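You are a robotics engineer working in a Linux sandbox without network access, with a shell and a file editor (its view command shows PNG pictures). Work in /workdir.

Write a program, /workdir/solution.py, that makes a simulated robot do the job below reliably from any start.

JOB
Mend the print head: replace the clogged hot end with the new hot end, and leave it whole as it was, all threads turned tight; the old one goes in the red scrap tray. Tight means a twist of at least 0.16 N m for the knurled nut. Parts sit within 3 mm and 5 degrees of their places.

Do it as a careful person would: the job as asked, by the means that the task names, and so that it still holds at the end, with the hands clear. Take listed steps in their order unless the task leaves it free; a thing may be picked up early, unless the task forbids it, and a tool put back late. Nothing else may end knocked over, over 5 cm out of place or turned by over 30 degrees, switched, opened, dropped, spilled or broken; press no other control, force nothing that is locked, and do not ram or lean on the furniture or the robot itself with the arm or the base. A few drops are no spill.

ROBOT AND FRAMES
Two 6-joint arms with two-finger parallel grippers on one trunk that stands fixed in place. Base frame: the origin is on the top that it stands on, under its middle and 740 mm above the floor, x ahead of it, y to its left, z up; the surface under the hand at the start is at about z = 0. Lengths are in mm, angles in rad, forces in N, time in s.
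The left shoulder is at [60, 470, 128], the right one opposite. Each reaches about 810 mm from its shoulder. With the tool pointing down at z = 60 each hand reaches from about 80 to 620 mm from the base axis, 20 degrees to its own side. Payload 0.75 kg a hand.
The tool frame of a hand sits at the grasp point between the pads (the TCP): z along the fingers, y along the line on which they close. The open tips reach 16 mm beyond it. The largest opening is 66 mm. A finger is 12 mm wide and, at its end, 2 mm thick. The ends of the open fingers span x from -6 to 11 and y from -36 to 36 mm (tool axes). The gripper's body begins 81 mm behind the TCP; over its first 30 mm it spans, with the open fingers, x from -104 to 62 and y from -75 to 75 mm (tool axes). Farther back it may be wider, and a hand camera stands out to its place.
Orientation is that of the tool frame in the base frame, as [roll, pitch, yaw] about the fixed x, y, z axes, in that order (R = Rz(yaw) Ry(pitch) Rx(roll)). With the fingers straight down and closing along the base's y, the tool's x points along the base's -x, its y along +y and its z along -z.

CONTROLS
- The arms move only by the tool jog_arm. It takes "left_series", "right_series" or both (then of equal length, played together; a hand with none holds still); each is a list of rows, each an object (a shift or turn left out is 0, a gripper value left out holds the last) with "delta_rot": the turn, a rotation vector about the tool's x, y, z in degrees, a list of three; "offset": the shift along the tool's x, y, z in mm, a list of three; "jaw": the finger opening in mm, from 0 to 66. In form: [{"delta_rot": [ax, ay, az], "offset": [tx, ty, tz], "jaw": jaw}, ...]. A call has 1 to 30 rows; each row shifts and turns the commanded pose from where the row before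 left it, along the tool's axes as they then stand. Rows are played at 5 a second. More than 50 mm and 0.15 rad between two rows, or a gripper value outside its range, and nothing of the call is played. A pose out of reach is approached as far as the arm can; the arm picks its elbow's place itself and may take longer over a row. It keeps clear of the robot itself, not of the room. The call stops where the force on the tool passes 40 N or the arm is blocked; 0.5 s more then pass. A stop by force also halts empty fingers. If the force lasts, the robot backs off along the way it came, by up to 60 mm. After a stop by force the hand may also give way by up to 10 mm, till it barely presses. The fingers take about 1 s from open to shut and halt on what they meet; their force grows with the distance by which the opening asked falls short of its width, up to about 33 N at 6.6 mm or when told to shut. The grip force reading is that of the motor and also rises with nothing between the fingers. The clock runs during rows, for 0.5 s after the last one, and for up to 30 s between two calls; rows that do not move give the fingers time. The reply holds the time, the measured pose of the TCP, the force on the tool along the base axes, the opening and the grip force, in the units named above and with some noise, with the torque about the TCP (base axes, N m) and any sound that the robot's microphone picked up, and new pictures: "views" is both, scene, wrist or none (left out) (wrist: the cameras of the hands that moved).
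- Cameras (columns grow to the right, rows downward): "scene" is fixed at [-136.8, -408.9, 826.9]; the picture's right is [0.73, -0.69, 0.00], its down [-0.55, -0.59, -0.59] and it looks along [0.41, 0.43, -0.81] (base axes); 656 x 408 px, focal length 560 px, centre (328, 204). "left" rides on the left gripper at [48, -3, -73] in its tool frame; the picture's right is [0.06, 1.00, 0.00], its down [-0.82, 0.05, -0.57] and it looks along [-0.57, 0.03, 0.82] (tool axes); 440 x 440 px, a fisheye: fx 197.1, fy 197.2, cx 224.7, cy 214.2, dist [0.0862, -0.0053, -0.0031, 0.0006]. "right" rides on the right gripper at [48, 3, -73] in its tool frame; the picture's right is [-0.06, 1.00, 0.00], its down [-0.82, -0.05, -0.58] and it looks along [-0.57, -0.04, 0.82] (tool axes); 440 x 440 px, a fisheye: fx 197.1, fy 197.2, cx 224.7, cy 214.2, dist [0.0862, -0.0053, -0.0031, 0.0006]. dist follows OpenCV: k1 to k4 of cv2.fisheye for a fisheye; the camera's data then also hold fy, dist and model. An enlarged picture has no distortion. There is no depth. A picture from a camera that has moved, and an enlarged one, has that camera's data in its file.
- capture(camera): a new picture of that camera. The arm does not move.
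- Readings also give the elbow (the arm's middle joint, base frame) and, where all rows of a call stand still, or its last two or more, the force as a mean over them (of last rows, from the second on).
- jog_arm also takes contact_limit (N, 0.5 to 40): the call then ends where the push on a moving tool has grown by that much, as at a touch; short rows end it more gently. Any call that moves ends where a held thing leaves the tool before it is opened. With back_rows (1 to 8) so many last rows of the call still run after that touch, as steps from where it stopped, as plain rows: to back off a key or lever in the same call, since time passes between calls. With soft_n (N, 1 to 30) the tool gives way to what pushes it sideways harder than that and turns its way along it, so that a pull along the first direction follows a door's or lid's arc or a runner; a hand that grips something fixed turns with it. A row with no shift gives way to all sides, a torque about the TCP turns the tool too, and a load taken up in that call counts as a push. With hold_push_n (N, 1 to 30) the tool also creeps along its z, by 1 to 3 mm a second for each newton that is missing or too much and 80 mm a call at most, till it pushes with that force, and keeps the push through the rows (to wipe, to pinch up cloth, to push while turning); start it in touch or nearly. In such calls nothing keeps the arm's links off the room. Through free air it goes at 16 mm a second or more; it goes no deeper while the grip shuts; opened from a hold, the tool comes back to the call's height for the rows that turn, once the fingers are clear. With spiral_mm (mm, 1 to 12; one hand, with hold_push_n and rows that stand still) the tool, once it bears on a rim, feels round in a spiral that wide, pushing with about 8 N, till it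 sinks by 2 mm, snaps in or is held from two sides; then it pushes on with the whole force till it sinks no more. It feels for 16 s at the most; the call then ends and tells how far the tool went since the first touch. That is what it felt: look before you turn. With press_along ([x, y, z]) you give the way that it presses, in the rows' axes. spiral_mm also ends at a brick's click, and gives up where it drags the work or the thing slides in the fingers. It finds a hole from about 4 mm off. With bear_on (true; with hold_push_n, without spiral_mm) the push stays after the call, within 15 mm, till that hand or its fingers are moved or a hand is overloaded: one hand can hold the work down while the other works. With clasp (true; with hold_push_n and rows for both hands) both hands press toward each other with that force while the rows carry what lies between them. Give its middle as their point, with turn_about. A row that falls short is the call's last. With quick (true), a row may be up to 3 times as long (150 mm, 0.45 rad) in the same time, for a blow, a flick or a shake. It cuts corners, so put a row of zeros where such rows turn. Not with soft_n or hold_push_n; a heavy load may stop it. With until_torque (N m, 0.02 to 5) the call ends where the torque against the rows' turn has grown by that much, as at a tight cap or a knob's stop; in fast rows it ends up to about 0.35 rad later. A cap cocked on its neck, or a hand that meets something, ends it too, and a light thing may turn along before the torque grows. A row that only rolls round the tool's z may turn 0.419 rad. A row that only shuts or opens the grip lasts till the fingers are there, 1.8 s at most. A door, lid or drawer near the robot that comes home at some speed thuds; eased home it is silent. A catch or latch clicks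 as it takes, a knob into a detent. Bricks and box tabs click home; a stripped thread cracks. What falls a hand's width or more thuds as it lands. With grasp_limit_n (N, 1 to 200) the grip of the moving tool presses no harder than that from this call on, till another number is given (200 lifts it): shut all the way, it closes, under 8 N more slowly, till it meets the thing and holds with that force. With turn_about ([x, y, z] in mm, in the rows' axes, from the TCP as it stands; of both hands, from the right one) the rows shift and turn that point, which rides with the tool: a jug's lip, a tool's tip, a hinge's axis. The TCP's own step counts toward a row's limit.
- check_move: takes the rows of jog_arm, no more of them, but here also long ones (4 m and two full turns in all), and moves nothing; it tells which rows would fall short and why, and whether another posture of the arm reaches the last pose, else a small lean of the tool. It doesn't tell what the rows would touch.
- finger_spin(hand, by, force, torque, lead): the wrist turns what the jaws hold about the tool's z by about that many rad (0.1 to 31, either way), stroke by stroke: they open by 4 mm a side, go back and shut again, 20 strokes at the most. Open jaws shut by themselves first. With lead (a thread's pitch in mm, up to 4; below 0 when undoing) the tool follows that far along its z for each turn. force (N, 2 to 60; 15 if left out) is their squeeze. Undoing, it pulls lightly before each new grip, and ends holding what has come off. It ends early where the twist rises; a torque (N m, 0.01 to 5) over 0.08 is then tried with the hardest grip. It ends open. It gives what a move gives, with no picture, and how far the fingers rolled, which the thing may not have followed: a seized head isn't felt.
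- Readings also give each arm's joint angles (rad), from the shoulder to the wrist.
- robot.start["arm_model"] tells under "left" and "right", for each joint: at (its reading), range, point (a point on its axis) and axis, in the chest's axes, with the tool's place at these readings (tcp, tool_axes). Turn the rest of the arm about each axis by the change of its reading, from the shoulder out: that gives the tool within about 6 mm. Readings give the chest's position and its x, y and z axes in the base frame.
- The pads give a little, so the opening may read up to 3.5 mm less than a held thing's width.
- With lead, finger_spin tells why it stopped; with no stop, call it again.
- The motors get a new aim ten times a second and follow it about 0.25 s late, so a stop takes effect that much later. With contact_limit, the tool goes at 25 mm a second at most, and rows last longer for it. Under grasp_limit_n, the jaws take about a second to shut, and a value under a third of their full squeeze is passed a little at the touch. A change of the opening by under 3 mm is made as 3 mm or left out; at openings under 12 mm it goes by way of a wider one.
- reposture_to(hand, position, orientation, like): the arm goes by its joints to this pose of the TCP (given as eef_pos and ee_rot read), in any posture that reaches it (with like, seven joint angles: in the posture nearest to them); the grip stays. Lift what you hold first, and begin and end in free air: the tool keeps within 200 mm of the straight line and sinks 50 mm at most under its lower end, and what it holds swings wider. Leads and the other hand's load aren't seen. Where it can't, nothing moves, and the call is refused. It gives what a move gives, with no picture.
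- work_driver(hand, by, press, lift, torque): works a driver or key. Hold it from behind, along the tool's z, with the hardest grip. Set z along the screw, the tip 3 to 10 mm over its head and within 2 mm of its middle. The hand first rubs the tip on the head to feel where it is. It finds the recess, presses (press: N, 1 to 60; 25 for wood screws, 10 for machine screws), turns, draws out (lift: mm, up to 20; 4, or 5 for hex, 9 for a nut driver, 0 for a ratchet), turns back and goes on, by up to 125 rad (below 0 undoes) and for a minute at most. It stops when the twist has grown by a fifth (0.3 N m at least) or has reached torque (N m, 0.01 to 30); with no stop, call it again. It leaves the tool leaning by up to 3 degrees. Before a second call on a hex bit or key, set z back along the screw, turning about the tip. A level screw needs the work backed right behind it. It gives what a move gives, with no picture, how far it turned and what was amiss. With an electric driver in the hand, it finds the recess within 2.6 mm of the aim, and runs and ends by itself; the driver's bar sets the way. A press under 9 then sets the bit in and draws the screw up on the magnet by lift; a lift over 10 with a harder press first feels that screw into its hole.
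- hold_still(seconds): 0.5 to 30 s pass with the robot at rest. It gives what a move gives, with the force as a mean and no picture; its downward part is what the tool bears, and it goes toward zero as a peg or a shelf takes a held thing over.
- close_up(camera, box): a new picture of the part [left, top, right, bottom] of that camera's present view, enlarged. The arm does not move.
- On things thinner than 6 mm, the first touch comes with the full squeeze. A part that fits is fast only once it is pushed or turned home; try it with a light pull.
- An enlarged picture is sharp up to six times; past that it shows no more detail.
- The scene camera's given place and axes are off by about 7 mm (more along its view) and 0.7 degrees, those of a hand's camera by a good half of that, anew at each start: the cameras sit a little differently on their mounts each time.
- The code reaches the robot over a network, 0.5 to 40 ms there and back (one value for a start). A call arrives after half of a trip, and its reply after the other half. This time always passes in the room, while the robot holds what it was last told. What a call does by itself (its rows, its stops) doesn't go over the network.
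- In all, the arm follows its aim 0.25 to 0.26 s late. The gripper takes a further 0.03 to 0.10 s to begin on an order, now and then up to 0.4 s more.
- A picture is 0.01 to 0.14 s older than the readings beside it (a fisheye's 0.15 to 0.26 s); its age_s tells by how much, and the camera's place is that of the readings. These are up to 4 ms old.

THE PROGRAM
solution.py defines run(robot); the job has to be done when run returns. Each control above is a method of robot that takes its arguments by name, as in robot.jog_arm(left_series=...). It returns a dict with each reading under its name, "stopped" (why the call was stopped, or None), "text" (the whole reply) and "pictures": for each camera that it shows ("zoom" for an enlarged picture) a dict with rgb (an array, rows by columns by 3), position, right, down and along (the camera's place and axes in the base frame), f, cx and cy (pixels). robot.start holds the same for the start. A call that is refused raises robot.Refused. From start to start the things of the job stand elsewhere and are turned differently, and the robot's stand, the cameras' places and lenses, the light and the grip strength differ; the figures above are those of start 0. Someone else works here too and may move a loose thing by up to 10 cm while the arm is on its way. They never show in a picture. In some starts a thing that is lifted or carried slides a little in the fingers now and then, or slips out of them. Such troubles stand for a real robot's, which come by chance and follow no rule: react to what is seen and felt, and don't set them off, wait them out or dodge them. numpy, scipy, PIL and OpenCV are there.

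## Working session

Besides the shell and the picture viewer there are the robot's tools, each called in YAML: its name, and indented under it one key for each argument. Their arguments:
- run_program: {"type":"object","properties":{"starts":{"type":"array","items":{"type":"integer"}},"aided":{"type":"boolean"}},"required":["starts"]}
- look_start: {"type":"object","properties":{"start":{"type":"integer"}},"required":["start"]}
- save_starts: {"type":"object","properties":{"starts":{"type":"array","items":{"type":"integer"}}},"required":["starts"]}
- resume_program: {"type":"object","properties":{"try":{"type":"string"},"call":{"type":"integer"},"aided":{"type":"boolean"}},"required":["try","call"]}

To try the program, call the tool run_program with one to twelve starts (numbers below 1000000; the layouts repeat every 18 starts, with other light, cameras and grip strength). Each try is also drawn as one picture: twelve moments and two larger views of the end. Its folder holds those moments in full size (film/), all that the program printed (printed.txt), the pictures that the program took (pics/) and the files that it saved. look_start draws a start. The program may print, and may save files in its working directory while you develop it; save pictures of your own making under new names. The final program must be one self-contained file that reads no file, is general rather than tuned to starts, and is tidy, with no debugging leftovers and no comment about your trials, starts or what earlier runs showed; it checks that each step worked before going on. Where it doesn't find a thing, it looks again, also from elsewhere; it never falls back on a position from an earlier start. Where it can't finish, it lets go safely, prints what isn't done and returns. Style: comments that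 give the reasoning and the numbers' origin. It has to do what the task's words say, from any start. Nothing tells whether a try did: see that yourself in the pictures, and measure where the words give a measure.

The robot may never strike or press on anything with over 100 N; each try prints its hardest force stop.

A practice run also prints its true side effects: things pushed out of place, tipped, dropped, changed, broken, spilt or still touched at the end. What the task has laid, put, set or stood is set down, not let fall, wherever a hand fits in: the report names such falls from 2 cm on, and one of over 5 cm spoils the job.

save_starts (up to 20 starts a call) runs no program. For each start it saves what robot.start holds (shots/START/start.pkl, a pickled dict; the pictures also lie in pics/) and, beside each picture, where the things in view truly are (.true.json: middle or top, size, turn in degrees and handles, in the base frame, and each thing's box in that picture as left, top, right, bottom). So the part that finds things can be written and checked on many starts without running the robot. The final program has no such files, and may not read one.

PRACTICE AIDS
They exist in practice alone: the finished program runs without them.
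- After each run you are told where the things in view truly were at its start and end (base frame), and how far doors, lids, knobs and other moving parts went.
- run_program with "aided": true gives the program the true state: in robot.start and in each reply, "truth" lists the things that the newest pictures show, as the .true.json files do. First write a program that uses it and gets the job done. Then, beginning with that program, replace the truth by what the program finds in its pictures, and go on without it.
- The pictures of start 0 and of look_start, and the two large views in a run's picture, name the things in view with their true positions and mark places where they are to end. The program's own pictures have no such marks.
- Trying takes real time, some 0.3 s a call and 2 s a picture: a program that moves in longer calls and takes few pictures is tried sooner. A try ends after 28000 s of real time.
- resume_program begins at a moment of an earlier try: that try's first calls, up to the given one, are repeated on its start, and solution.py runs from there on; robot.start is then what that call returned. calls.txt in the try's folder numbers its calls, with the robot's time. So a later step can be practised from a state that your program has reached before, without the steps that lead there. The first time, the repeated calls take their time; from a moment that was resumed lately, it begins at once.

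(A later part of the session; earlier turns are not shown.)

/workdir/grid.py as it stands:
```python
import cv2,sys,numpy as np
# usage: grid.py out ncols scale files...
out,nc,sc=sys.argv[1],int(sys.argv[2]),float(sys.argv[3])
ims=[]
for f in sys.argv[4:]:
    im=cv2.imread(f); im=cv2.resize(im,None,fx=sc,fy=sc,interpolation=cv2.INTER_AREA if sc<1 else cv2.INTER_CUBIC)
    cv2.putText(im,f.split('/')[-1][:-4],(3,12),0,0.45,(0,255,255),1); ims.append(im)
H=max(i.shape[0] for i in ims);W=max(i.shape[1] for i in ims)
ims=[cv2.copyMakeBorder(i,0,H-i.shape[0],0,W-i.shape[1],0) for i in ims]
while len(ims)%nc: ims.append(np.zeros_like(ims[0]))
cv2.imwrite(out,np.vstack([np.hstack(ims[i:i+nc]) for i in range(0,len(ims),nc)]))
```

```bash
cd /workdir; ls; ls runs; cat runs/008_start2/log.txt; cat runs/008_start2/calls.txt | cut -c1-250; ls runs/008_start2 runs/008_start2/pics
```

```text
__pycache__
ba0.py
cams0.pkl
dev.py
devlib.py
exp.py
fit1.pkl
fit2.pkl
fit3.pkl
grid.py
lib0.py
mk.sh
mont.py
paramfit.py
pics
plot.py
runs
shots
solution.py
src
start0
t1.py
t2.py
t3.py
t4.py
t5.py
t6.py
t7.py
v
002_start2
003_start2
004_start1
004_start11
004_start14
005_start0
005_start3
005_start5
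005_start7
006_start1
006_start7
007_start2
008_start2
cal True [ 50.33   3.59 -77.58]
look 0.94 616 [ 4.48 -5.69  1.09 -1.48  0.22  2.28]
go [ 2.73  0.02  3.99  0.58 -0.53 -0.33]
look 0.91 456 [-0.48  0.25  0.23 -0.12  0.06  0.02]
settle True 7.3 [-0.34  0.22 -0.69 -0.15 -0.15  0.08]
go [ 1.27 -0.7   3.15 -0.01 -0.07 -0.01]
look 0.92 403 [-0.14 -0.1   0.07 -0.06  0.01  0.04]
settle True 4.399999999999999 [ 0.31  0.42  0.4  -0.29 -0.1   0.02]
go [ 0.15 -0.68  0.42 -0.04 -0.07  0.04]
look 0.92 377 [ 0.21  0.64  0.39  0.02 -0.02 -0.02]
settle True 0.0 [ 0.39 -0.05  0.77 -0.02 -0.09  0.01]
101.1 ['fingers rolled: -2.653', 'strokes: 5', 'stopped: the arm has no room for the strokes'] [ -0.37   0.48   2.8   -0.48   2.12 128.39] 23.6 [ -4.  -10.   -0.7]
[('knurled nut', [241.0, -12.0, 116.0], -90.0, 0), ('knurled nut', [241.0, -68.0, 117.0], 75.0, 0)]
124.6 ['fingers rolled: -0.052', 'strokes: 3', 'stopped: the arm has no room for the strokes'] [  0.01   0.62   2.95  -0.98   2.86 174.08] 23.8 [ 1.  -2.9  0.2]
[('knurled nut', [241.0, -12.0, 116.0], -90.0, 0), ('knurled nut', [241.0, -68.0, 117.0], 77.0, 0)]
188.1 ['fingers rolled: -0.052', 'strokes: 3'] [ -2.13   5.14  -9.68  -1.99   3.68 175.15] 65.6 [-0.6  0.6  2.1]
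[('knurled nut', [241.0, -12.0, 116.0], -90.0, 0), ('knurled nut', [241.0, -68.0, 117.0], 77.0, 0)]
1 2.2 s jog_arm
2 4.1 s jog_arm
3 4.1 s close_up
4 4.2 s close_up
5 7.3 s jog_arm
6 7.4 s close_up
7 8.2 s jog_arm
8 8.9 s jog_arm
9 9.6 s jog_arm
10 10.3 s jog_arm
11 11.1 s jog_arm
12 11.8 s jog_arm
13 12.5 s jog_arm
14 13.2 s jog_arm
15 13.9 s jog_arm
16 14.6 s jog_arm
17 15.8 s jog_arm
18 15.8 s close_up
19 16.6 s jog_arm
20 17.3 s jog_arm
21 18.0 s jog_arm
22 18.8 s jog_arm
23 19.5 s jog_arm
24 20.2 s jog_arm
25 21.1 s jog_arm
26 21.2 s close_up
27 101.1 s finger_spin
28 101.1 s capture
29 101.1 s close_up
30 124.6 s finger_spin
31 124.6 s capture
32 124.6 s close_up
33 188.1 s finger_spin
34 188.2 s capture
35 188.2 s close_up
runs/008_start2:
calls.txt
film
film.png
log.txt
pics
printed.txt
solution.py

runs/008_start2/pics:
000_left.json
000_left.png
000_right.json
000_right.png
000_scene.json
000_scene.png
003_zoom.json
003_zoom.png
004_zoom.json
004_zoom.png
007_zoom.json
007_zoom.png
020_zoom.json
020_zoom.png
029_zoom.json
029_zoom.png
032_right.json
032_right.png
033_zoom.json
033_zoom.png
036_right.json
036_right.png
037_zoom.json
037_zoom.png
040_right.json
040_right.png
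041_zoom.json
041_zoom.png
```

```bash
cd /workdir; cat src/a_geom.py src/b_models.py src/c_vision.py
```

```text
import cv2
import numpy as np
from scipy import ndimage
from scipy.spatial.transform import Rotation

# ---------------------------------------------------------------------------
# Frames. A pose is a 4 x 4 matrix in millimetres; angles in code are degrees
# unless a name says otherwise.
# ---------------------------------------------------------------------------


def pose(rot=None, at=(0, 0, 0)):
    t = np.eye(4)
    if rot is not None:
        t[:3, :3] = rot
    t[:3, 3] = at
    return t


def shift(x=0.0, y=0.0, z=0.0):
    return pose(at=(x, y, z))


def turn(axis, degrees):
    return pose(Rotation.from_euler(axis, degrees, degrees=True).as_matrix())


def inv(t):
    return pose(t[:3, :3].T, -t[:3, :3].T @ t[:3, 3])


def apply(t, points):
    return np.asarray(points, float) @ t[:3, :3].T + t[:3, 3]


def twist(six):
    """The pose for a shift (mm) followed by a rotation vector (rad)."""
    return pose(Rotation.from_rotvec(six[3:]).as_matrix(), six[:3])


def untwist(t):
    return np.r_[t[:3, 3], Rotation.from_matrix(t[:3, :3]).as_rotvec()]


def gap(a, b):
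    """Shift and rotation vector, along the outer axes, that take pose a to b."""
    return np.r_[b[:3, 3] - a[:3, 3], Rotation.from_matrix(b[:3, :3] @ a[:3, :3].T).as_rotvec()]


def moved(t, six):
    """The inverse of gap: pose t shifted and turned along the outer axes."""
    return pose(Rotation.from_rotvec(six[3:]).as_matrix() @ t[:3, :3], t[:3, 3] + six[:3])


def unit(v):
    return v / np.linalg.norm(v, axis=-1, keepdims=True)


def heading(v):
    return np.degrees(np.arctan2(v[1], v[0]))


def wrap(degrees):
    return (degrees + 180.0) % 360.0 - 180.0


def angle_between(a, b):
    return np.degrees(np.arccos(np.clip(unit(a) @ unit(b), -1, 1)))


def spread(mm, degrees):
    """Standard deviations of a pose: three shifts and three turns."""
    return np.r_[np.broadcast_to(mm, 3), np.radians(np.broadcast_to(degrees, 3))]


class Solid:
    """A convex solid of one material, lofted between two like polygons."""

    def __init__(self, stuff, foot, top, traced=True):
        self.stuff, self.traced = stuff, traced
        foot, top = np.array(foot, float), np.array(top, float)
        n = len(foot)
        self.corners = np.vstack([foot, top])
        self.middle = self.corners.mean(0)
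        this, after = np.arange(n), (np.arange(n) + 1) % n
        cap = np.cross(foot[n // 3] - foot[0], foot[2 * n // 3 + (n == 4)] - foot[0])
        normals = unit(np.vstack([np.cross(foot[after] - foot, top - foot), cap, cap]))
        on_face = np.vstack([foot, foot[0], top[0]])
        self.normals = normals * np.sign(np.sum(normals * (on_face - self.middle), 1))[:, None]
        self.offsets = np.sum(self.normals * on_face, 1)
        # Each edge: its two corners and the two faces that meet in it.
        self.edges = np.vstack([np.c_[this, after, this, np.full(n, n)],
                                np.c_[this + n, after + n, this, np.full(n, n + 1)],
                                np.c_[after, after + n, this, after]])

    def depth(self, eye, rays):
        """How far along each ray the solid begins; infinite for a miss."""
        slope = rays @ self.normals.T
        with np.errstate(divide="ignore", invalid="ignore"):
            reach = (self.offsets - self.normals @ eye) / slope
        enter = np.where(slope < 0, reach, -np.inf).max(1)
        leave = np.where(slope >= 0, reach, np.inf).min(1)
        return np.where((enter < leave) & (enter > 0), enter, np.inf)

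    def outline(self, eye):
        """Corner pairs of the edges that bound the solid as seen from eye."""
        seen = self.normals @ eye > self.offsets
        return self.edges[seen[self.edges[:, 2]] != seen[self.edges[:, 3]], :2]


def block(stuff, xs, ys, zs, corner=0.0, traced=True):
    """A box whose upright edges are rounded with the radius corner."""
    plan = []
    for k, (x, y) in enumerate([(xs[1] - corner, ys[1] - corner), (xs[0] + corner, ys[1] - corner),
                                (xs[0] + corner, ys[0] + corner), (xs[1] - corner, ys[0] + corner)]):
        for a in np.radians(90 * k + np.linspace(0, 90, 4 if corner else 1)):
            plan.append((x + corner * np.cos(a), y + corner * np.sin(a)))
    return Solid(stuff, *[[(x, y, z) for x, y in plan] for z in zs], traced)


def rod(stuff, radius, zs, place=np.eye(4), traced=True):
    """A cylinder along the z of place; two radii make it a cone."""
    a = np.linspace(0, 2 * np.pi, 24, endpoint=False)
    rings = [apply(place, np.c_[r * np.cos(a), r * np.sin(a), np.full(24, z)])
             for r, z in zip(np.broadcast_to(radius, 2), zs)]
    return Solid(stuff, *rings, traced)


# ---------------------------------------------------------------------------
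# The parts, as measured on enlarged pictures from all sides. The print head's
# frame lies on the table under the hot end's axis, x toward the rail.
# ---------------------------------------------------------------------------

# Colours as they look beside a table of grey level 140.
COLOUR = dict(table=(140, 140, 140), wood=(165, 135, 95), label=(205, 205, 205), teal=(35, 95, 90),
              orange=(200, 90, 28), red=(160, 40, 40), blue=(45, 75, 140), brass=(190, 135, 50),
              metal=(185, 185, 185), grey=(110, 110, 112), black=(35, 35, 35), finger=(38, 38, 38))
PIXEL_MIDDLE = 0.5
FISHEYE_RADIUS = 228
LENS_GAMMA = 1.0
ALONG_X = turn("y", 90)

FRAME = [block("wood", (-45, 62), (-65, 65), (0, 12), 6),
         block("label", (-41.5, -30.5), (-42, 42), (11, 12.2)),
         block("teal", (-22, 22), (-39, 39), (38, 76), 4),
         block("black", (-30, -22), (-16.4, 16.4), (40.5, 74.5)),
         block("black", (34, 54), (20, 40), (12, 70)),
         block("black", (34, 54), (-40, -20), (12, 70)),
         block("metal", (28, 34), (-56, 56), (48, 62))]
DECK = 76.0
EXTRUDER = [block("black", (-19, 19), (-39, 39), (0, 18.5), 4),
            block("teal", (-19, 19), (-39, 39), (18.5, 33), 4),
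            rod("black", 15.4, (19, 31.7), shift(z=17) @ ALONG_X),
            rod("metal", 15.4, (31.7, 35.2), shift(z=17) @ ALONG_X),
            rod("metal", 9.6, (-21, -19), shift(z=20.2) @ ALONG_X)]
NUT = [rod("orange", 12.1, (5, 15))]


def placed(solids, place):
    return [Solid(s.stuff, *np.split(apply(place, s.corners), 2), s.traced) for s in solids]


def fingers(opening, stuff="finger", back=-50.0):
    """The two wedges in the tool frame, from the tips to z = back."""
    wedges = []
    for side in (1, -1):
        rings = []
        for z in (16.0, back):
            t = (16 - z) / 30
            inner, outer = side * (opening / 2 + 3 * t), side * (opening / 2 + 1.6 + 13.9 * t)
            rings.append([(-1.4 - 10.9 * t, inner, z), (8.6 + 5.8 * t, inner, z),
                          (8.6 + 5.8 * t, outer, z), (-1.4 - 10.9 * t, outer, z)])
        wedge = Solid(stuff, *rings)
        wedge.edges = wedge.edges[wedge.edges[:, 3] != 5]
        wedges.append(wedge)
    return wedges


# What else of the hand its own camera sees: the finger roots and the rail.
PALM = [block("finger", (-40, 14), (-90, 90), (-110, -50))]


# ---------------------------------------------------------------------------
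# Seeing: a part's pose is found by laying its model's outline on the picture.
# ---------------------------------------------------------------------------


def tone(rgb):
    """Brightness, red-green and yellow-blue of colours, as logarithms: a step
    between two materials then stays the same under any exposure or cast. The
    12 grey levels that are added keep the grain of black things small."""
    r, g, b = np.moveaxis(np.log(np.asarray(rgb, np.float32) + 12), -1, 0)
    return np.stack([0.5 * (r + g + b) / 3, r - g, (r + g) / 2 - b], -1)


class View:
    """One picture, with the means to go between its pixels and camera rays."""

    def __init__(self, picture):
        self.rgb = np.ascontiguousarray(picture["rgb"])
        self.size = np.array(self.rgb.shape[1::-1])
        self.focal = np.array([picture["f"], picture.get("fy", picture["f"])])
        self.centre = np.array([picture["cx"], picture["cy"]]) - PIXEL_MIDDLE
        self.dist = picture["dist"] if picture.get("model") == "fisheye" else None
        axes = np.array([picture["right"], picture["down"], picture["along"]], float).T
        self.told = pose(Rotation.from_matrix(axes).as_matrix(), picture["position"])
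        self.smooth = cv2.GaussianBlur(self.rgb.astype(np.float32), (0, 0), 0.8)
        self.tones = tone(self.smooth)

    def bend(self, angle):
        return angle * np.polyval([*self.dist[::-1], 1.0], angle ** 2)

    def pixels(self, points):
        points = np.asarray(points, float)
        flat, deep = points[..., :2], points[..., 2:]
        if self.dist is None:
            return flat / np.maximum(deep, 1e-3) * self.focal + self.centre
        off = np.linalg.norm(flat, axis=-1, keepdims=True) + 1e-9
        return flat / off * self.bend(np.minimum(np.arctan2(off, deep), 1.6)) * self.focal + self.centre

    def rays(self, pixels):
        flat = (np.asarray(pixels, float) - self.centre) / self.focal
        off = np.linalg.norm(flat, axis=-1, keepdims=True) + 1e-9
        if self.dist is None:
            angle = np.arctan(off)
        else:
            table = np.linspace(0, 1.6, 400)
            angle = np.interp(off, self.bend(table), table)
        return np.concatenate([flat / off * np.sin(angle), np.cos(angle)], -1)

    def holds(self, pixels, margin=0):
        inside = np.all((pixels >= margin) & (pixels <= self.size - 1 - margin), -1)
        if self.dist is not None:
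            inside &= np.linalg.norm(pixels - self.centre, axis=-1) < FISHEYE_RADIUS - margin
        return inside

    def read(self, image, pixels):
        flat = np.float32(pixels).reshape(-1, pixels.shape[-2], 2)
        values = cv2.remap(image, flat, None, cv2.INTER_LINEAR, borderMode=cv2.BORDER_REPLICATE)
        return values.reshape(pixels.shape[:-1] + image.shape[2:])


def first_hit(bodies, rays):
    """Material and distance of what each camera ray meets first. A body is a
    list of solids with its pose in the camera; a ray that misses sees the table."""
    stuff = np.full(len(rays), "table", object)
    nearest = np.full(len(rays), np.inf)
    for solids, place in bodies:
        eye, local = inv(place)[:3, 3], rays @ place[:3, :3]
        for solid in solids:
            depth = solid.depth(eye, local)
            stuff[depth < nearest] = solid.stuff
            nearest = np.minimum(nearest, depth)
    return stuff, nearest


class Outline:
    """Points on the visible edges of a body, some five pixels apart, each with
    the step in tone that the two materials meeting there should make."""

    def __init__(self, view, solids, place, others):
        eye = inv(place)[:3, 3]
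        points, along, middles, stuff, weight = [], [], [], [], []
        for solid in (s for s in solids if s.traced):
            ends = solid.corners[solid.outline(eye)]
            length = np.linalg.norm(np.diff(view.pixels(apply(place, ends)), axis=1)[:, 0], axis=1)
            for (a, b), steps in zip(ends, np.clip(length / 5, 1e-3, 60)):
                count = max(1, round(steps))
                points.append(a + np.outer((np.arange(count) + 0.5) / count, b - a))
                along += [unit(b - a)] * count
                middles += [solid.middle] * count
                stuff += [solid.stuff] * count
                weight += [steps / count] * count
        points, stuff = np.vstack(points), np.array(stuff, object)
        seen = apply(place, points)
        pixels = view.pixels(seen)
        tangent = view.pixels(apply(place, points + 0.1 * np.array(along))) - pixels
        normals = unit(tangent[:, ::-1] * [1, -1] + 1e-12)
        inward = view.pixels(apply(place, 0.99 * points + 0.01 * np.array(middles))) - pixels
        normals *= -np.sign(np.sum(normals * inward, 1))[:, None]
        bodies = [(solids, place)] + list(others)
        inner, inner_depth = first_hit(bodies, view.rays(pixels - 2.0 * normals))
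        outer, outer_depth = first_hit(bodies, view.rays(pixels + 2.5 * normals))
        distance = np.linalg.norm(seen, axis=1)
        step = tone([COLOUR[s] for s in inner]) - tone([COLOUR[s] for s in outer])
        # 6 mm: an edge is hidden by what lies that much nearer than itself.
        keep = ((inner == stuff) & (outer != "finger") & view.holds(pixels, 5) & (seen[:, 2] > 10)
                & (np.minimum(inner_depth, outer_depth) > distance - 6)
                & (np.linalg.norm(step, axis=1) > 0.15))
        self.points, self.normals, self.step = points[keep], normals[keep], step[keep]
        self.weight, self.stuff = np.array(weight)[keep], stuff[keep]

    def likeness(self, view, pixels):
        """From 0 to 1: how well the picture shows each point's step at the
        pixels (points x candidates x 2). Shade and gloss change a step's size
        far more than its direction, so mostly the direction counts."""
        across = 2.0 * self.normals[:, None]
        step = view.read(view.tones, pixels - across) - view.read(view.tones, pixels + across)
        wanted = np.linalg.norm(self.step, axis=1)[:, None]
        part = np.einsum("nkc,nc->nk", step, self.step) / wanted
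        cosine = np.maximum(part, 0) / (np.linalg.norm(step, axis=2) + 0.02)
        return np.tanh(np.maximum(part, 0) / (0.5 * wanted)) * cosine ** 2 * view.holds(pixels, 3)

    def match(self, view, place, reach):
        """The pixel of each point's edge within reach pixels, and its likeness."""
        pixels = view.pixels(apply(place, self.points))
        steps = np.arange(-reach, reach + 0.1, 0.5)
        like = self.likeness(view, pixels[:, None] + steps[:, None] * self.normals[:, None])
        best = np.argmax(like * (1 - 0.3 * (steps / reach) ** 2), 1)
        rough = pixels + steps[best, None] * self.normals
        # The edge lies where the colour is half way between its two sides.
        fine = np.arange(-3.5, 3.6, 0.5)
        colours = view.read(view.smooth, rough[:, None] + fine[:, None] * self.normals[:, None]) ** LENS_GAMMA
        change = unit(colours[:, :3].mean(1) - colours[:, -3:].mean(1) + 1e-6)
        slope = np.maximum(np.einsum("nkc,nc->nk", colours[:, :-2] - colours[:, 2:], change), 0) ** 2 + 1e-9
        centre = slope @ fine[1:-1] / slope.sum(1)
        return rough + centre[:, None] * self.normals, like[np.arange(len(best)), best]


class Fit:
    """A body's pose in the camera, the share of its outline that the picture
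    bears out, the count of such edge points and what they tell (an inverse
    covariance, in the body's axes)."""

    def __init__(self, place, share=0.0, count=0, known=np.zeros((6, 6))):
        self.place, self.share, self.count, self.known = place, share, count, known


def slide(view, solids, place, others, reach):
    """Moves a body across the line of sight to where its outline fits best."""
    outline = Outline(view, solids, place, others)
    if len(outline.points) < 8:
        return place
    pixels = view.pixels(apply(place, outline.points))
    span = np.arange(-reach, reach + 1, 3.0)
    shifts = np.stack(np.meshgrid(span, span), -1).reshape(-1, 2)
    score = outline.weight @ outline.likeness(view, pixels[:, None] + shifts)
    middle = apply(place, outline.points).mean(0)
    goal = view.rays(view.pixels(middle) + shifts[np.argmax(score)]) * np.linalg.norm(middle)
    return shift(*(goal - middle)) @ place


def fit(view, solids, guess, doubt, others=(), search=0, reaches=(12, 8, 5, 3, 3)):
    """Fits a body's pose in the camera, starting from a guess that is good to
    doubt (see spread; in the body's axes). others may hide or border it."""
    place = slide(view, solids, guess, others, search) if search else guess
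    result = Fit(guess)
    for reach in reaches:
        outline = Outline(view, solids, place, others)
        if len(outline.points) < 8:
            return Fit(guess)
        target, like = outline.match(view, place, reach)
        trust = outline.weight * like * (like > 0.25)

        def miss(t):
            return np.sum((view.pixels(apply(t, outline.points)) - target) * outline.normals, 1)

        for _ in range(4):
            error = miss(place)
            slopes = np.stack([(miss(place @ twist(1e-4 * e)) - error) / 1e-4 for e in np.eye(6)], 1)
            # Neighbouring points err alike, so each counts as good to 1 pixel only.
            weight = trust / (1 + (error / (0.25 * reach)) ** 2)
            known = slopes.T @ (weight[:, None] * slopes)
            strayed = untwist(inv(guess) @ place)
            place = place @ twist(-np.linalg.solve(known + np.diag(doubt ** -2.0),
                                                   slopes.T @ (weight * error) + strayed / doubt ** 2))
        good = (like > 0.25) & (np.abs(miss(place)) < 1.5)
        result = Fit(place, outline.weight[good].sum() / outline.weight.sum(), outline.weight[good].sum(), known)
    return result
```

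```bash
cd /workdir; cat src/d_kin.py src/e_arm.py; cat devlib.py exp.py mk.sh dev.py
```

```text
# ---------------------------------------------------------------------------
# The arm's kinematics. Joints are counted waist, shoulder, elbow, forearm
# roll, wrist pitch, tool roll, in radians; the left arm reads its three
# turning joints with the opposite sign.
# ---------------------------------------------------------------------------

DOWN = turn("y", 180)
X, Y, Z = np.eye(3)


def hinge(axis, angle):
    i, j = (axis + 1) % 3, (axis + 2) % 3
    t = np.eye(4)
    t[i, i] = t[j, j] = np.cos(angle)
    t[j, i] = np.sin(angle)
    t[i, j] = -t[j, i]
    return t


class Chain:
    """Six joints with a wrist whose three axes meet, sized from the arm model."""

    AXES = (2, 1, 1, 0, 1, 0)
    READ = [0, 1, 3, 4, 5, 6]

    def __init__(self, start, side):
        model = start["arm_model"][side]
        points = np.array(model["point"]) + start["chest position"]
        self.sign = np.array([-1, 1, 1, -1, 1, -1]) if side == "left" else np.ones(6)
        self.limits = np.array(model["range"])[self.READ]
        self.shoulder = points[1]
        upper = points[3] - points[1]
        self.upper, self.fore = np.linalg.norm(upper), np.linalg.norm(points[5] - points[3])
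        self.hand = np.linalg.norm(np.array(model["tcp"]) - model["point"][5])
        self.lean = np.arccos(upper[2] / self.upper) * np.sign(upper[:2] @ (points[5] - points[1])[:2]) - model["at"][1]
        self.links = [shift(*self.shoulder), np.eye(4),
                      shift(self.upper * np.sin(self.lean), 0, self.upper * np.cos(self.lean)) @ turn("y", -90),
                      np.eye(4), shift(self.fore), np.eye(4), shift(self.hand) @ turn("y", 90)]

    def frames(self, q):
        """The frame behind each joint, and last the tool's."""
        t, out = np.eye(4), []
        for link, axis, angle in zip(self.links, self.AXES, q):
            t = t @ link @ hinge(axis, angle)
            out.append(t)
        return out + [t @ self.links[6]]

    def tool(self, q):
        return self.frames(q)[6]

    def jacobian(self, q):
        frames = self.frames(q)
        axes = np.array([f[:3, a] for f, a in zip(frames, self.AXES)])
        levers = frames[6][:3, 3] - np.array([f[:3, 3] for f in frames[:6]])
        return np.hstack([np.cross(axes, levers), axes]).T

    def postures(self, tool, margin=0.0):
        """The joint angles, elbow up, that give this tool pose: none, one or two."""
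        wrist = apply(tool, (0, 0, -self.hand)) - self.shoulder
        span = np.linalg.norm(wrist)
        if not 100 < span < self.upper + self.fore - 1 - 100 * margin:
            return []
        at_shoulder = np.arccos((self.upper ** 2 + span ** 2 - self.fore ** 2) / (2 * self.upper * span))
        at_wrist = np.arccos((self.fore ** 2 + span ** 2 - self.upper ** 2) / (2 * self.fore * span))
        slope = np.arccos(wrist[2] / span)
        shoulder = slope - at_shoulder - self.lean
        arm = [np.arctan2(wrist[1], wrist[0]), shoulder, slope + at_wrist - shoulder]
        r = (inv(self.frames(arm + [0, 0, 0])[5]) @ tool @ turn("y", -90))[:3, :3]
        found = [np.array(arm + [np.arctan2(s * r[1, 0], -s * r[2, 0]), s * np.arccos(np.clip(r[0, 0], -1, 1)),
                                 np.arctan2(s * r[0, 1], s * r[0, 2])]) for s in (1, -1)]
        return [q for q in found if np.all((q > self.limits[:, 0] + margin) & (q < self.limits[:, 1] - margin))]

    def nearest(self, tool, near, margin=0.0):
        return min(self.postures(tool, margin), key=lambda q: np.abs(q - near).sum(), default=None)


# ---------------------------------------------------------------------------
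# One arm with its camera. Its readings are some millimetres and degrees off,
# so every picture of the print head (which is screwed down) teaches a filter
# where the tool truly is. All poses handed to an arm are true ones.
# ---------------------------------------------------------------------------


class Trouble(Exception):
    """A step did not work and trying again is no use."""


class Bumped(Trouble):
    """A move through what should be free air was stopped."""


class Arm:
    # Half the band in which friction holds each joint still, and how far
    # gravity pulls it off its aim (rad), from slow sweeps of the joints.
    FRICTION = np.array([4, 9, 8, 1.5, 1.5, 4]) * 1e-3
    SAG = np.array([0, 14, 8, 0, 3, 0]) * 1e-3
    # The filter's state: six joint offsets (rad), six joint bendings under the
    # hand's weight, the arm's base (shift, turn), the camera's turn on its
    # mount, and a rest (shift, turn) that holds only near the present posture.
    DOUBT = np.r_[np.radians([2, 1.5, 1.5, 2, 2, 2]), np.radians([0.01, 0.6, 0.6, 1, 1, 0.01]),
                  spread((8, 8, 2), (0.2, 0.2, 1)), np.radians([0.5] * 3), spread(0.8, 0.2)]

    def __init__(self, robot, side):
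        self.robot, self.side = robot, side
        self.chain = Chain(robot.start, side)
        self.state, self.cover = np.zeros(len(self.DOUBT)), np.diag(self.DOUBT ** 2)
        self.sag, self.way, self.travel = self.SAG.copy(), np.zeros(6), 0.0
        self.q = None
        self.note(robot.start)
        self.aim = self.reading
        self.mount = inv(self.reading) @ View(robot.start["pictures"][side]).told

    def note(self, reply):
        """Takes in the readings. The pose is read more finely than the joints."""
        self.reply = reply
        self.reading = pose(Rotation.from_euler("xyz", reply[self.side + "_ee_rot"]).as_matrix(),
                            reply[self.side + "_eef_pos"])
        q = np.array(reply[self.side + "_joint angles"])[Chain.READ] * self.chain.sign
        slopes = self.chain.jacobian(q) * np.array([1, 1, 1, 300, 300, 300])[:, None]
        miss = gap(self.chain.tool(q), self.reading) * [1, 1, 1, 300, 300, 300]
        q = q + np.linalg.solve(slopes.T @ slopes + 300 ** 2 * 0.1 * np.eye(6), slopes.T @ miss)
        if self.q is not None:
            self.travel += np.abs(q - self.q)[:5].max()
        self.q = q
        self.opening = reply[self.side + "_gripper_width"]
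        self.force = np.array(reply[self.side + "_force"])
        return reply

    def true_at(self, q, state=None):
        state = self.state if state is None else state
        weight_at = apply(self.chain.tool(q), (-15, 0, -110))
        lever = [f[:3, a] @ np.cross(weight_at - f[:3, 3], -Z) / 400
                 for f, a in zip(self.chain.frames(q), Chain.AXES)]
        tool = self.chain.tool(q + state[:6] + state[6:12] * lever)
        return moved(twist(state[12:18]) @ tool, state[21:27])

    @property
    def tool(self):
        return self.true_at(self.q)

    def camera_at(self, state):
        return self.true_at(self.q, state) @ self.mount @ twist(np.r_[0, 0, 0, state[18:21]])

    @property
    def camera(self):
        return self.camera_at(self.state)

    @property
    def eye(self):
        """The camera's pose in the tool frame."""
        return inv(self.tool) @ self.camera

    def joints_for(self, target, near):
        """The readings at which the tool truly stands at target."""
        q, asked = near, target
        for _ in range(3):
            asked = moved(asked, gap(self.true_at(q), target)) if q is not near else moved(
                target, gap(self.true_at(q), self.chain.tool(q)))
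            q = self.chain.nearest(asked, q)
            if q is None:
                raise Trouble("a pose is out of the %s arm's reach" % self.side)
        return q

    def expect(self, place):
        """Where a thing at place should show in the camera, how that depends
        on the filter's state, and how sure it is (in the thing's axes)."""
        fade = np.exp(-self.travel / 0.3)
        keep = np.r_[np.ones(21), np.full(6, fade)]
        self.state, self.travel = self.state * keep, 0.0
        self.cover = self.cover * np.outer(keep, keep) + np.diag((1 - keep ** 2) * self.DOUBT ** 2)
        seen = inv(self.camera) @ place
        slopes = np.stack([untwist(inv(seen) @ inv(self.camera_at(self.state + 1e-4 * e)) @ place) / 1e-4
                           for e in np.eye(len(self.state))], 1)
        return seen, slopes, np.sqrt(np.diag(slopes @ self.cover @ slopes.T))

    def learn(self, place, found):
        """A Kalman step from the fit of a thing that is known to be at place."""
        noise = np.linalg.inv(found.known + 1e-6 * np.eye(6)) + np.diag(spread(0.05, 0.05) ** 2)
        seen, slopes, _ = self.expect(place)
        # The play in the gears may have shifted since the last picture.
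        self.cover[21:, 21:] += np.diag(spread(0.3, 0.05) ** 2)
        gain = self.cover @ slopes.T @ np.linalg.inv(slopes @ self.cover @ slopes.T + noise)
        before = self.state
        for _ in range(3):
            miss = untwist(inv(inv(self.camera) @ place) @ found.place)
            self.state = before + gain @ (miss + slopes @ (self.state - before))
        self.cover -= gain @ slopes @ self.cover

    # -- pictures

    def picture(self):
        return View(self.robot.capture(camera=self.side)["pictures"][self.side])

    def close_up(self, points, margin=8):
        """An enlarged picture around points that are given in the camera's
        frame. It has no distortion, so it is kept within 55 degrees (200 pixels)
        of the lens's axis, where things are not drawn out too much."""
        whole = View(self.robot.start["pictures"][self.side])
        pixels = whole.pixels(points)
        low = np.clip(pixels.min(0) - margin, whole.centre - 190, whole.centre + 110)
        high = np.clip(pixels.max(0) + margin, low + 70, whole.centre + 190)
        box = [float(v) for v in (*low, *high)]
        return View(self.robot.close_up(camera=self.side, box=box)["pictures"]["zoom"])

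    def in_the_way(self):
        """The hand as a body that hides things from its own camera."""
        return fingers(self.opening) + PALM, inv(self.eye)

    def calibrate(self):
        """Finds the camera's place on its mount from the outline of the finger
        tips, which are darker than anything behind them."""
        picture = self.robot.close_up(camera=self.side, box=[125, 110, 325, 310])["pictures"]["zoom"]
        view = View({**picture, "rgb": np.repeat(picture["rgb"].max(2, keepdims=True), 3, 2)})
        tips = fingers(self.opening, "black", -14)
        found = max((fit(view, tips, shift(z=depth) @ inv(self.mount), spread(4, 0.4), search=48)
                     for depth in (-8, -4, 0, 4, 8)), key=lambda f: f.share)
        if found.share > 0.8:
            self.mount = inv(found.place)
        return found.share > 0.8

    # -- moves

    def play(self, aims, jaw=None, rest=0, **options):
        """Sends aims (poses as the arm reads them) as rows of jog_arm."""
        for first in range(0, len(aims) + rest, 30):
            rows = []
            for aim in (list(aims) + [aims[-1]] * rest)[first:first + 30]:
                step = untwist(inv(self.aim) @ aim)
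                rows.append({"offset": step[:3].tolist(), "delta_rot": np.degrees(step[3:]).tolist()})
                self.aim = aim
            if jaw is not None:
                rows[0]["jaw"] = float(np.clip(jaw, 0, 66))
            reply = self.note(self.robot.jog_arm(**{self.side + "_series": rows}, **options))
            if reply["stopped"]:
                self.forget_aim()
                break
        return reply

    def forget_aim(self):
        """After a stop the robot aims at where the tool is read."""
        self.aim, self.way = self.reading, np.zeros(6)

    def go(self, target, speed=120, jaw=None, rest=0, **options):
        """A straight move at speed mm/s. Each joint is aimed ahead by its
        friction and against its sag, so that the tool keeps to the line."""
        start, q, way, aims = self.tool, self.q, self.way.copy(), []
        whole = gap(start, target)
        count = int(max(1, np.ceil(np.linalg.norm(whole[:3]) * 5 / speed), np.ceil(np.linalg.norm(whole[3:]) / 0.11)))
        for k in range(1, count + 1):
            before, q = q, self.joints_for(moved(start, whole * k / count), q)
            way = np.where(np.abs(q - before) > 0.0007, np.sign(q - before), way)
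            aims.append(self.chain.tool(q + way * self.FRICTION - self.sag))
        begun, self.way = self.q, way
        reply = self.play(aims, jaw, rest, **options)
        if reply["stopped"] and "contact_limit" not in options:
            raise Bumped(reply["stopped"])
        if not reply["stopped"]:
            self.sag += np.clip(self.q - q, -0.006, 0.006) * np.where(np.abs(q - begun) > 0.004, 0.7, 0)
        return reply

    def settle(self, target, point=(0, 0, 0), across=0.5, along=1.0, tries=10):
        """Nudges the joints until a point that rides with the tool is within
        across and along (mm, level and upright) of where target puts it."""
        for attempt in range(tries + 1):
            miss = apply(target, point) - apply(self.tool, point)
            tilt = np.degrees(np.linalg.norm(gap(self.tool, target)[3:]))
            done = np.hypot(*miss[:2]) < across and abs(miss[2]) < along and tilt < 1.0
            if done or attempt == tries:
                return done
            # The wrist has little friction, so the last millimetre or two are
            # left to it: half a degree of tilt does no harm.
            whole = self.joints_for(target, self.q) - self.q
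            slopes = self.chain.jacobian(self.q)
            slopes[:3] += np.cross(slopes[3:].T, target[:3, :3] @ np.array(point, float)).T
            weight = np.r_[1 / across, 1 / across, 1 / along, [1 / np.radians(0.7)] * 3]
            stiff = np.where(np.sign(whole) == self.way, 60, 30000 * self.FRICTION)
            heavy = slopes * weight[:, None]
            step = np.linalg.solve(heavy.T @ heavy + np.diag(stiff ** 2.0), heavy.T @ heavy @ whole)
            way = np.where(np.abs(step) > 0.0008, np.sign(step), self.way)
            aim = self.chain.nearest(self.aim, self.q) + step + 0.7 * (way - self.way) * self.FRICTION
            self.way = way
            if self.play([self.chain.tool(aim)])["stopped"]:
                raise Bumped(self.reply["stopped"])

    def jaws(self, opening, **options):
        self.play([self.aim], opening, rest=2, **options)
        return self.opening

    def swing(self, target, q):
        """A move by the joints to the posture q, for big turns in free air."""
        q = self.joints_for(target, q)
        aim = self.chain.tool(q - self.sag)
        self.note(self.robot.reposture_to(
            hand=self.side, position=aim[:3, 3].tolist(),
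            orientation=Rotation.from_matrix(aim[:3, :3]).as_euler("xyz").tolist(),
            like=np.insert(q * self.chain.sign, 2, 0).tolist()))
        self.aim, self.way = aim, np.zeros(6)
        if self.reply["stopped"]:
            self.forget_aim()
            raise Bumped(self.reply["stopped"])

import pickle
np.set_printoptions(precision=2,suppress=True,linewidth=200)
_LOG=[]
def log(*a):
    with open('log.txt','a') as f: print(*a,file=f)
def deg6(v): return np.r_[v[:3],np.degrees(v[3:])]
def extra(r): return [l[:300] for l in r['text'].split('\n') if not l.startswith(('left_','right_','chest','time'))]
def truth(r,*names): return [(t['name'],t.get('centre'),t.get('yaw'),t.get('tilt')) for t in r.get('truth',[]) if t['name'] in names]
def look(a,H,solids,search=0):
    seen,_,sd=a.expect(H)
    v=a.close_up(apply(seen,np.vstack([s.corners for s in solids])))
    f=fit(v,solids,seen,2*sd+spread(1,.3),[a.in_the_way()],search=search)
    before=a.tool
    if f.share>.5: a.learn(H,f)
    log('look %.2f %d'%(f.share,f.count),deg6(gap(before,a.tool)))
    return f
def run(robot):
    a=Arm(robot,'right'); l=Arm(robot,'left')
    T={t['name']:t for t in robot.start['truth']}
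    H=shift(*(np.array(T['extruder']['centre'])*[1,1,0]+[-7,0,0]))
    HEAD=FRAME+placed(EXTRUDER,shift(z=76))+placed(NUT,shift(0,28,109))+placed(NUT,shift(0,-28,109))
    l.go(shift(250,400,300)@DOWN,speed=200)
    a.go(H@shift(-20,-28,220)@DOWN,speed=200,rest=2)
    log('cal',a.calibrate(),a.mount[:3,3])
    look(a,H,HEAD,45)
    yaw=turn('z',70)
    for z in (160,140,129):
        tg=H@shift(0,-28,z)@yaw@DOWN
        a.go(tg,speed=60,jaw=40,rest=1); t0=a.reply['time']; log('go',deg6(gap(tg,a.tool)))
        look(a,H,HEAD)
        log('settle',a.settle(tg,(0,0,10)),a.reply['time']-t0,deg6(gap(tg,a.tool)))
    for k in range(3):
        r=a.note(robot.finger_spin(hand='right',by=-12.5,lead=-1.0,force=20)); a.forget_aim()
        log(r['time'],extra(r),deg6(gap(tg,a.tool)),a.opening,a.force)
        r=robot.capture(camera='right'); log(truth(r,'knurled nut'))
        robot.close_up(camera='right',box=[145,120,305,280])
        if 'off' in a.reply['text']: break
#!/bin/bash
cd /workdir; cat src/[a-e]_*.py devlib.py "$@" > solution.py; python3 -m py_compile solution.py; date
import pickle,glob,sys,time,json
exec(open('/workdir/src/a_geom.py').read())
import os
if os.path.exists('/workdir/src/b_models.py'): exec(open('/workdir/src/b_models.py').read())
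exec(open('/workdir/src/c_vision.py').read())
exec(open('/workdir/src/d_kin.py').read())
np.set_printoptions(precision=2,suppress=True,linewidth=200)
def deg6(v): return np.r_[v[:3],np.degrees(v[3:])]
def overlay(view,bodies,others=(),sc=1,reach=3):
    im=cv2.resize(view.rgb,None,fx=sc,fy=sc,interpolation=cv2.INTER_CUBIC)[...,::-1].copy()
    for k,(s,p) in enumerate(bodies):
        o=Outline(view,s,p,list(others)+[b for j,b in enumerate(bodies) if j!=k])
        if len(o.points)==0: continue
        t,l=o.match(view,p,reach); px=view.pixels(apply(p,o.points))
        e=np.abs(np.sum((px-t)*o.normals,1))
        for u,ll,ee in zip(px,l,e):
            cv2.circle(im,tuple(np.round(((u+.5)*sc-.5)*16).astype(int)),12,(0,255,0) if ll>.25 and ee<1.5 else (255,0,255),-1,cv2.LINE_AA,4)
    return im
def tile(ims,nc,out='/workdir/v/a.png'):
    H=max(i.shape[0] for i in ims);W=max(i.shape[1] for i in ims)
    ims=[cv2.copyMakeBorder(i,0,H-i.shape[0],0,W-i.shape[1],0) for i in ims]
    while len(ims)%nc: ims.append(np.zeros_like(ims[0]))
    cv2.imwrite(out,np.vstack([np.hstack(ims[i:i+nc]) for i in range(0,len(ims),nc)]))
def readpose(r,side): return pose(Rotation.from_euler('xyz',r[side+'_ee_rot']).as_matrix(),r[side+'_eef_pos'])
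```

```bash
cd /workdir; cat runs/008_start2/printed.txt; python3 grid.py v/a.png 3 0.7 runs/008_start2/pics/{029,033,037,041}_zoom.png runs/008_start2/pics/{032,040}_right.png; cat runs/008_start2/pics/000_right.json | head -c 600; python3 - <<E
import pickle
s=pickle.load(open('shots/2/start.pkl','rb'))
print(s['arm_model']['right']['range'], s['arm_model']['left']['range'])
E
```

```text
{"position": [231.8, -214.5, 376.9], "right": [0.0537, 0.9985, -0.0116], "down": [0.823, -0.0377, 0.5667], "along": [0.5654, -0.04, -0.8238], "f": 197.1, "cx": 224.7, "cy": 214.2, "fy": 197.2, "dist": [0.0862, -0.0053, -0.0031, 0.0006], "model": "fisheye", "age_s": 0.18}[[-3.05433, 3.05433], [-1.81514, 1.22173], [0.0, 0.0], [0.03491, 3.10669], [-3.05433, 3.05433], [-1.8326, 2.19911], [-3.05433, 3.05433]] [[-3.05433, 3.05433], [-1.81514, 1.22173], [0.0, 0.0], [0.03491, 3.10669], [-3.05433, 3.05433], [-1.8326, 2.19911], [-3.05433, 3.05433]]
```

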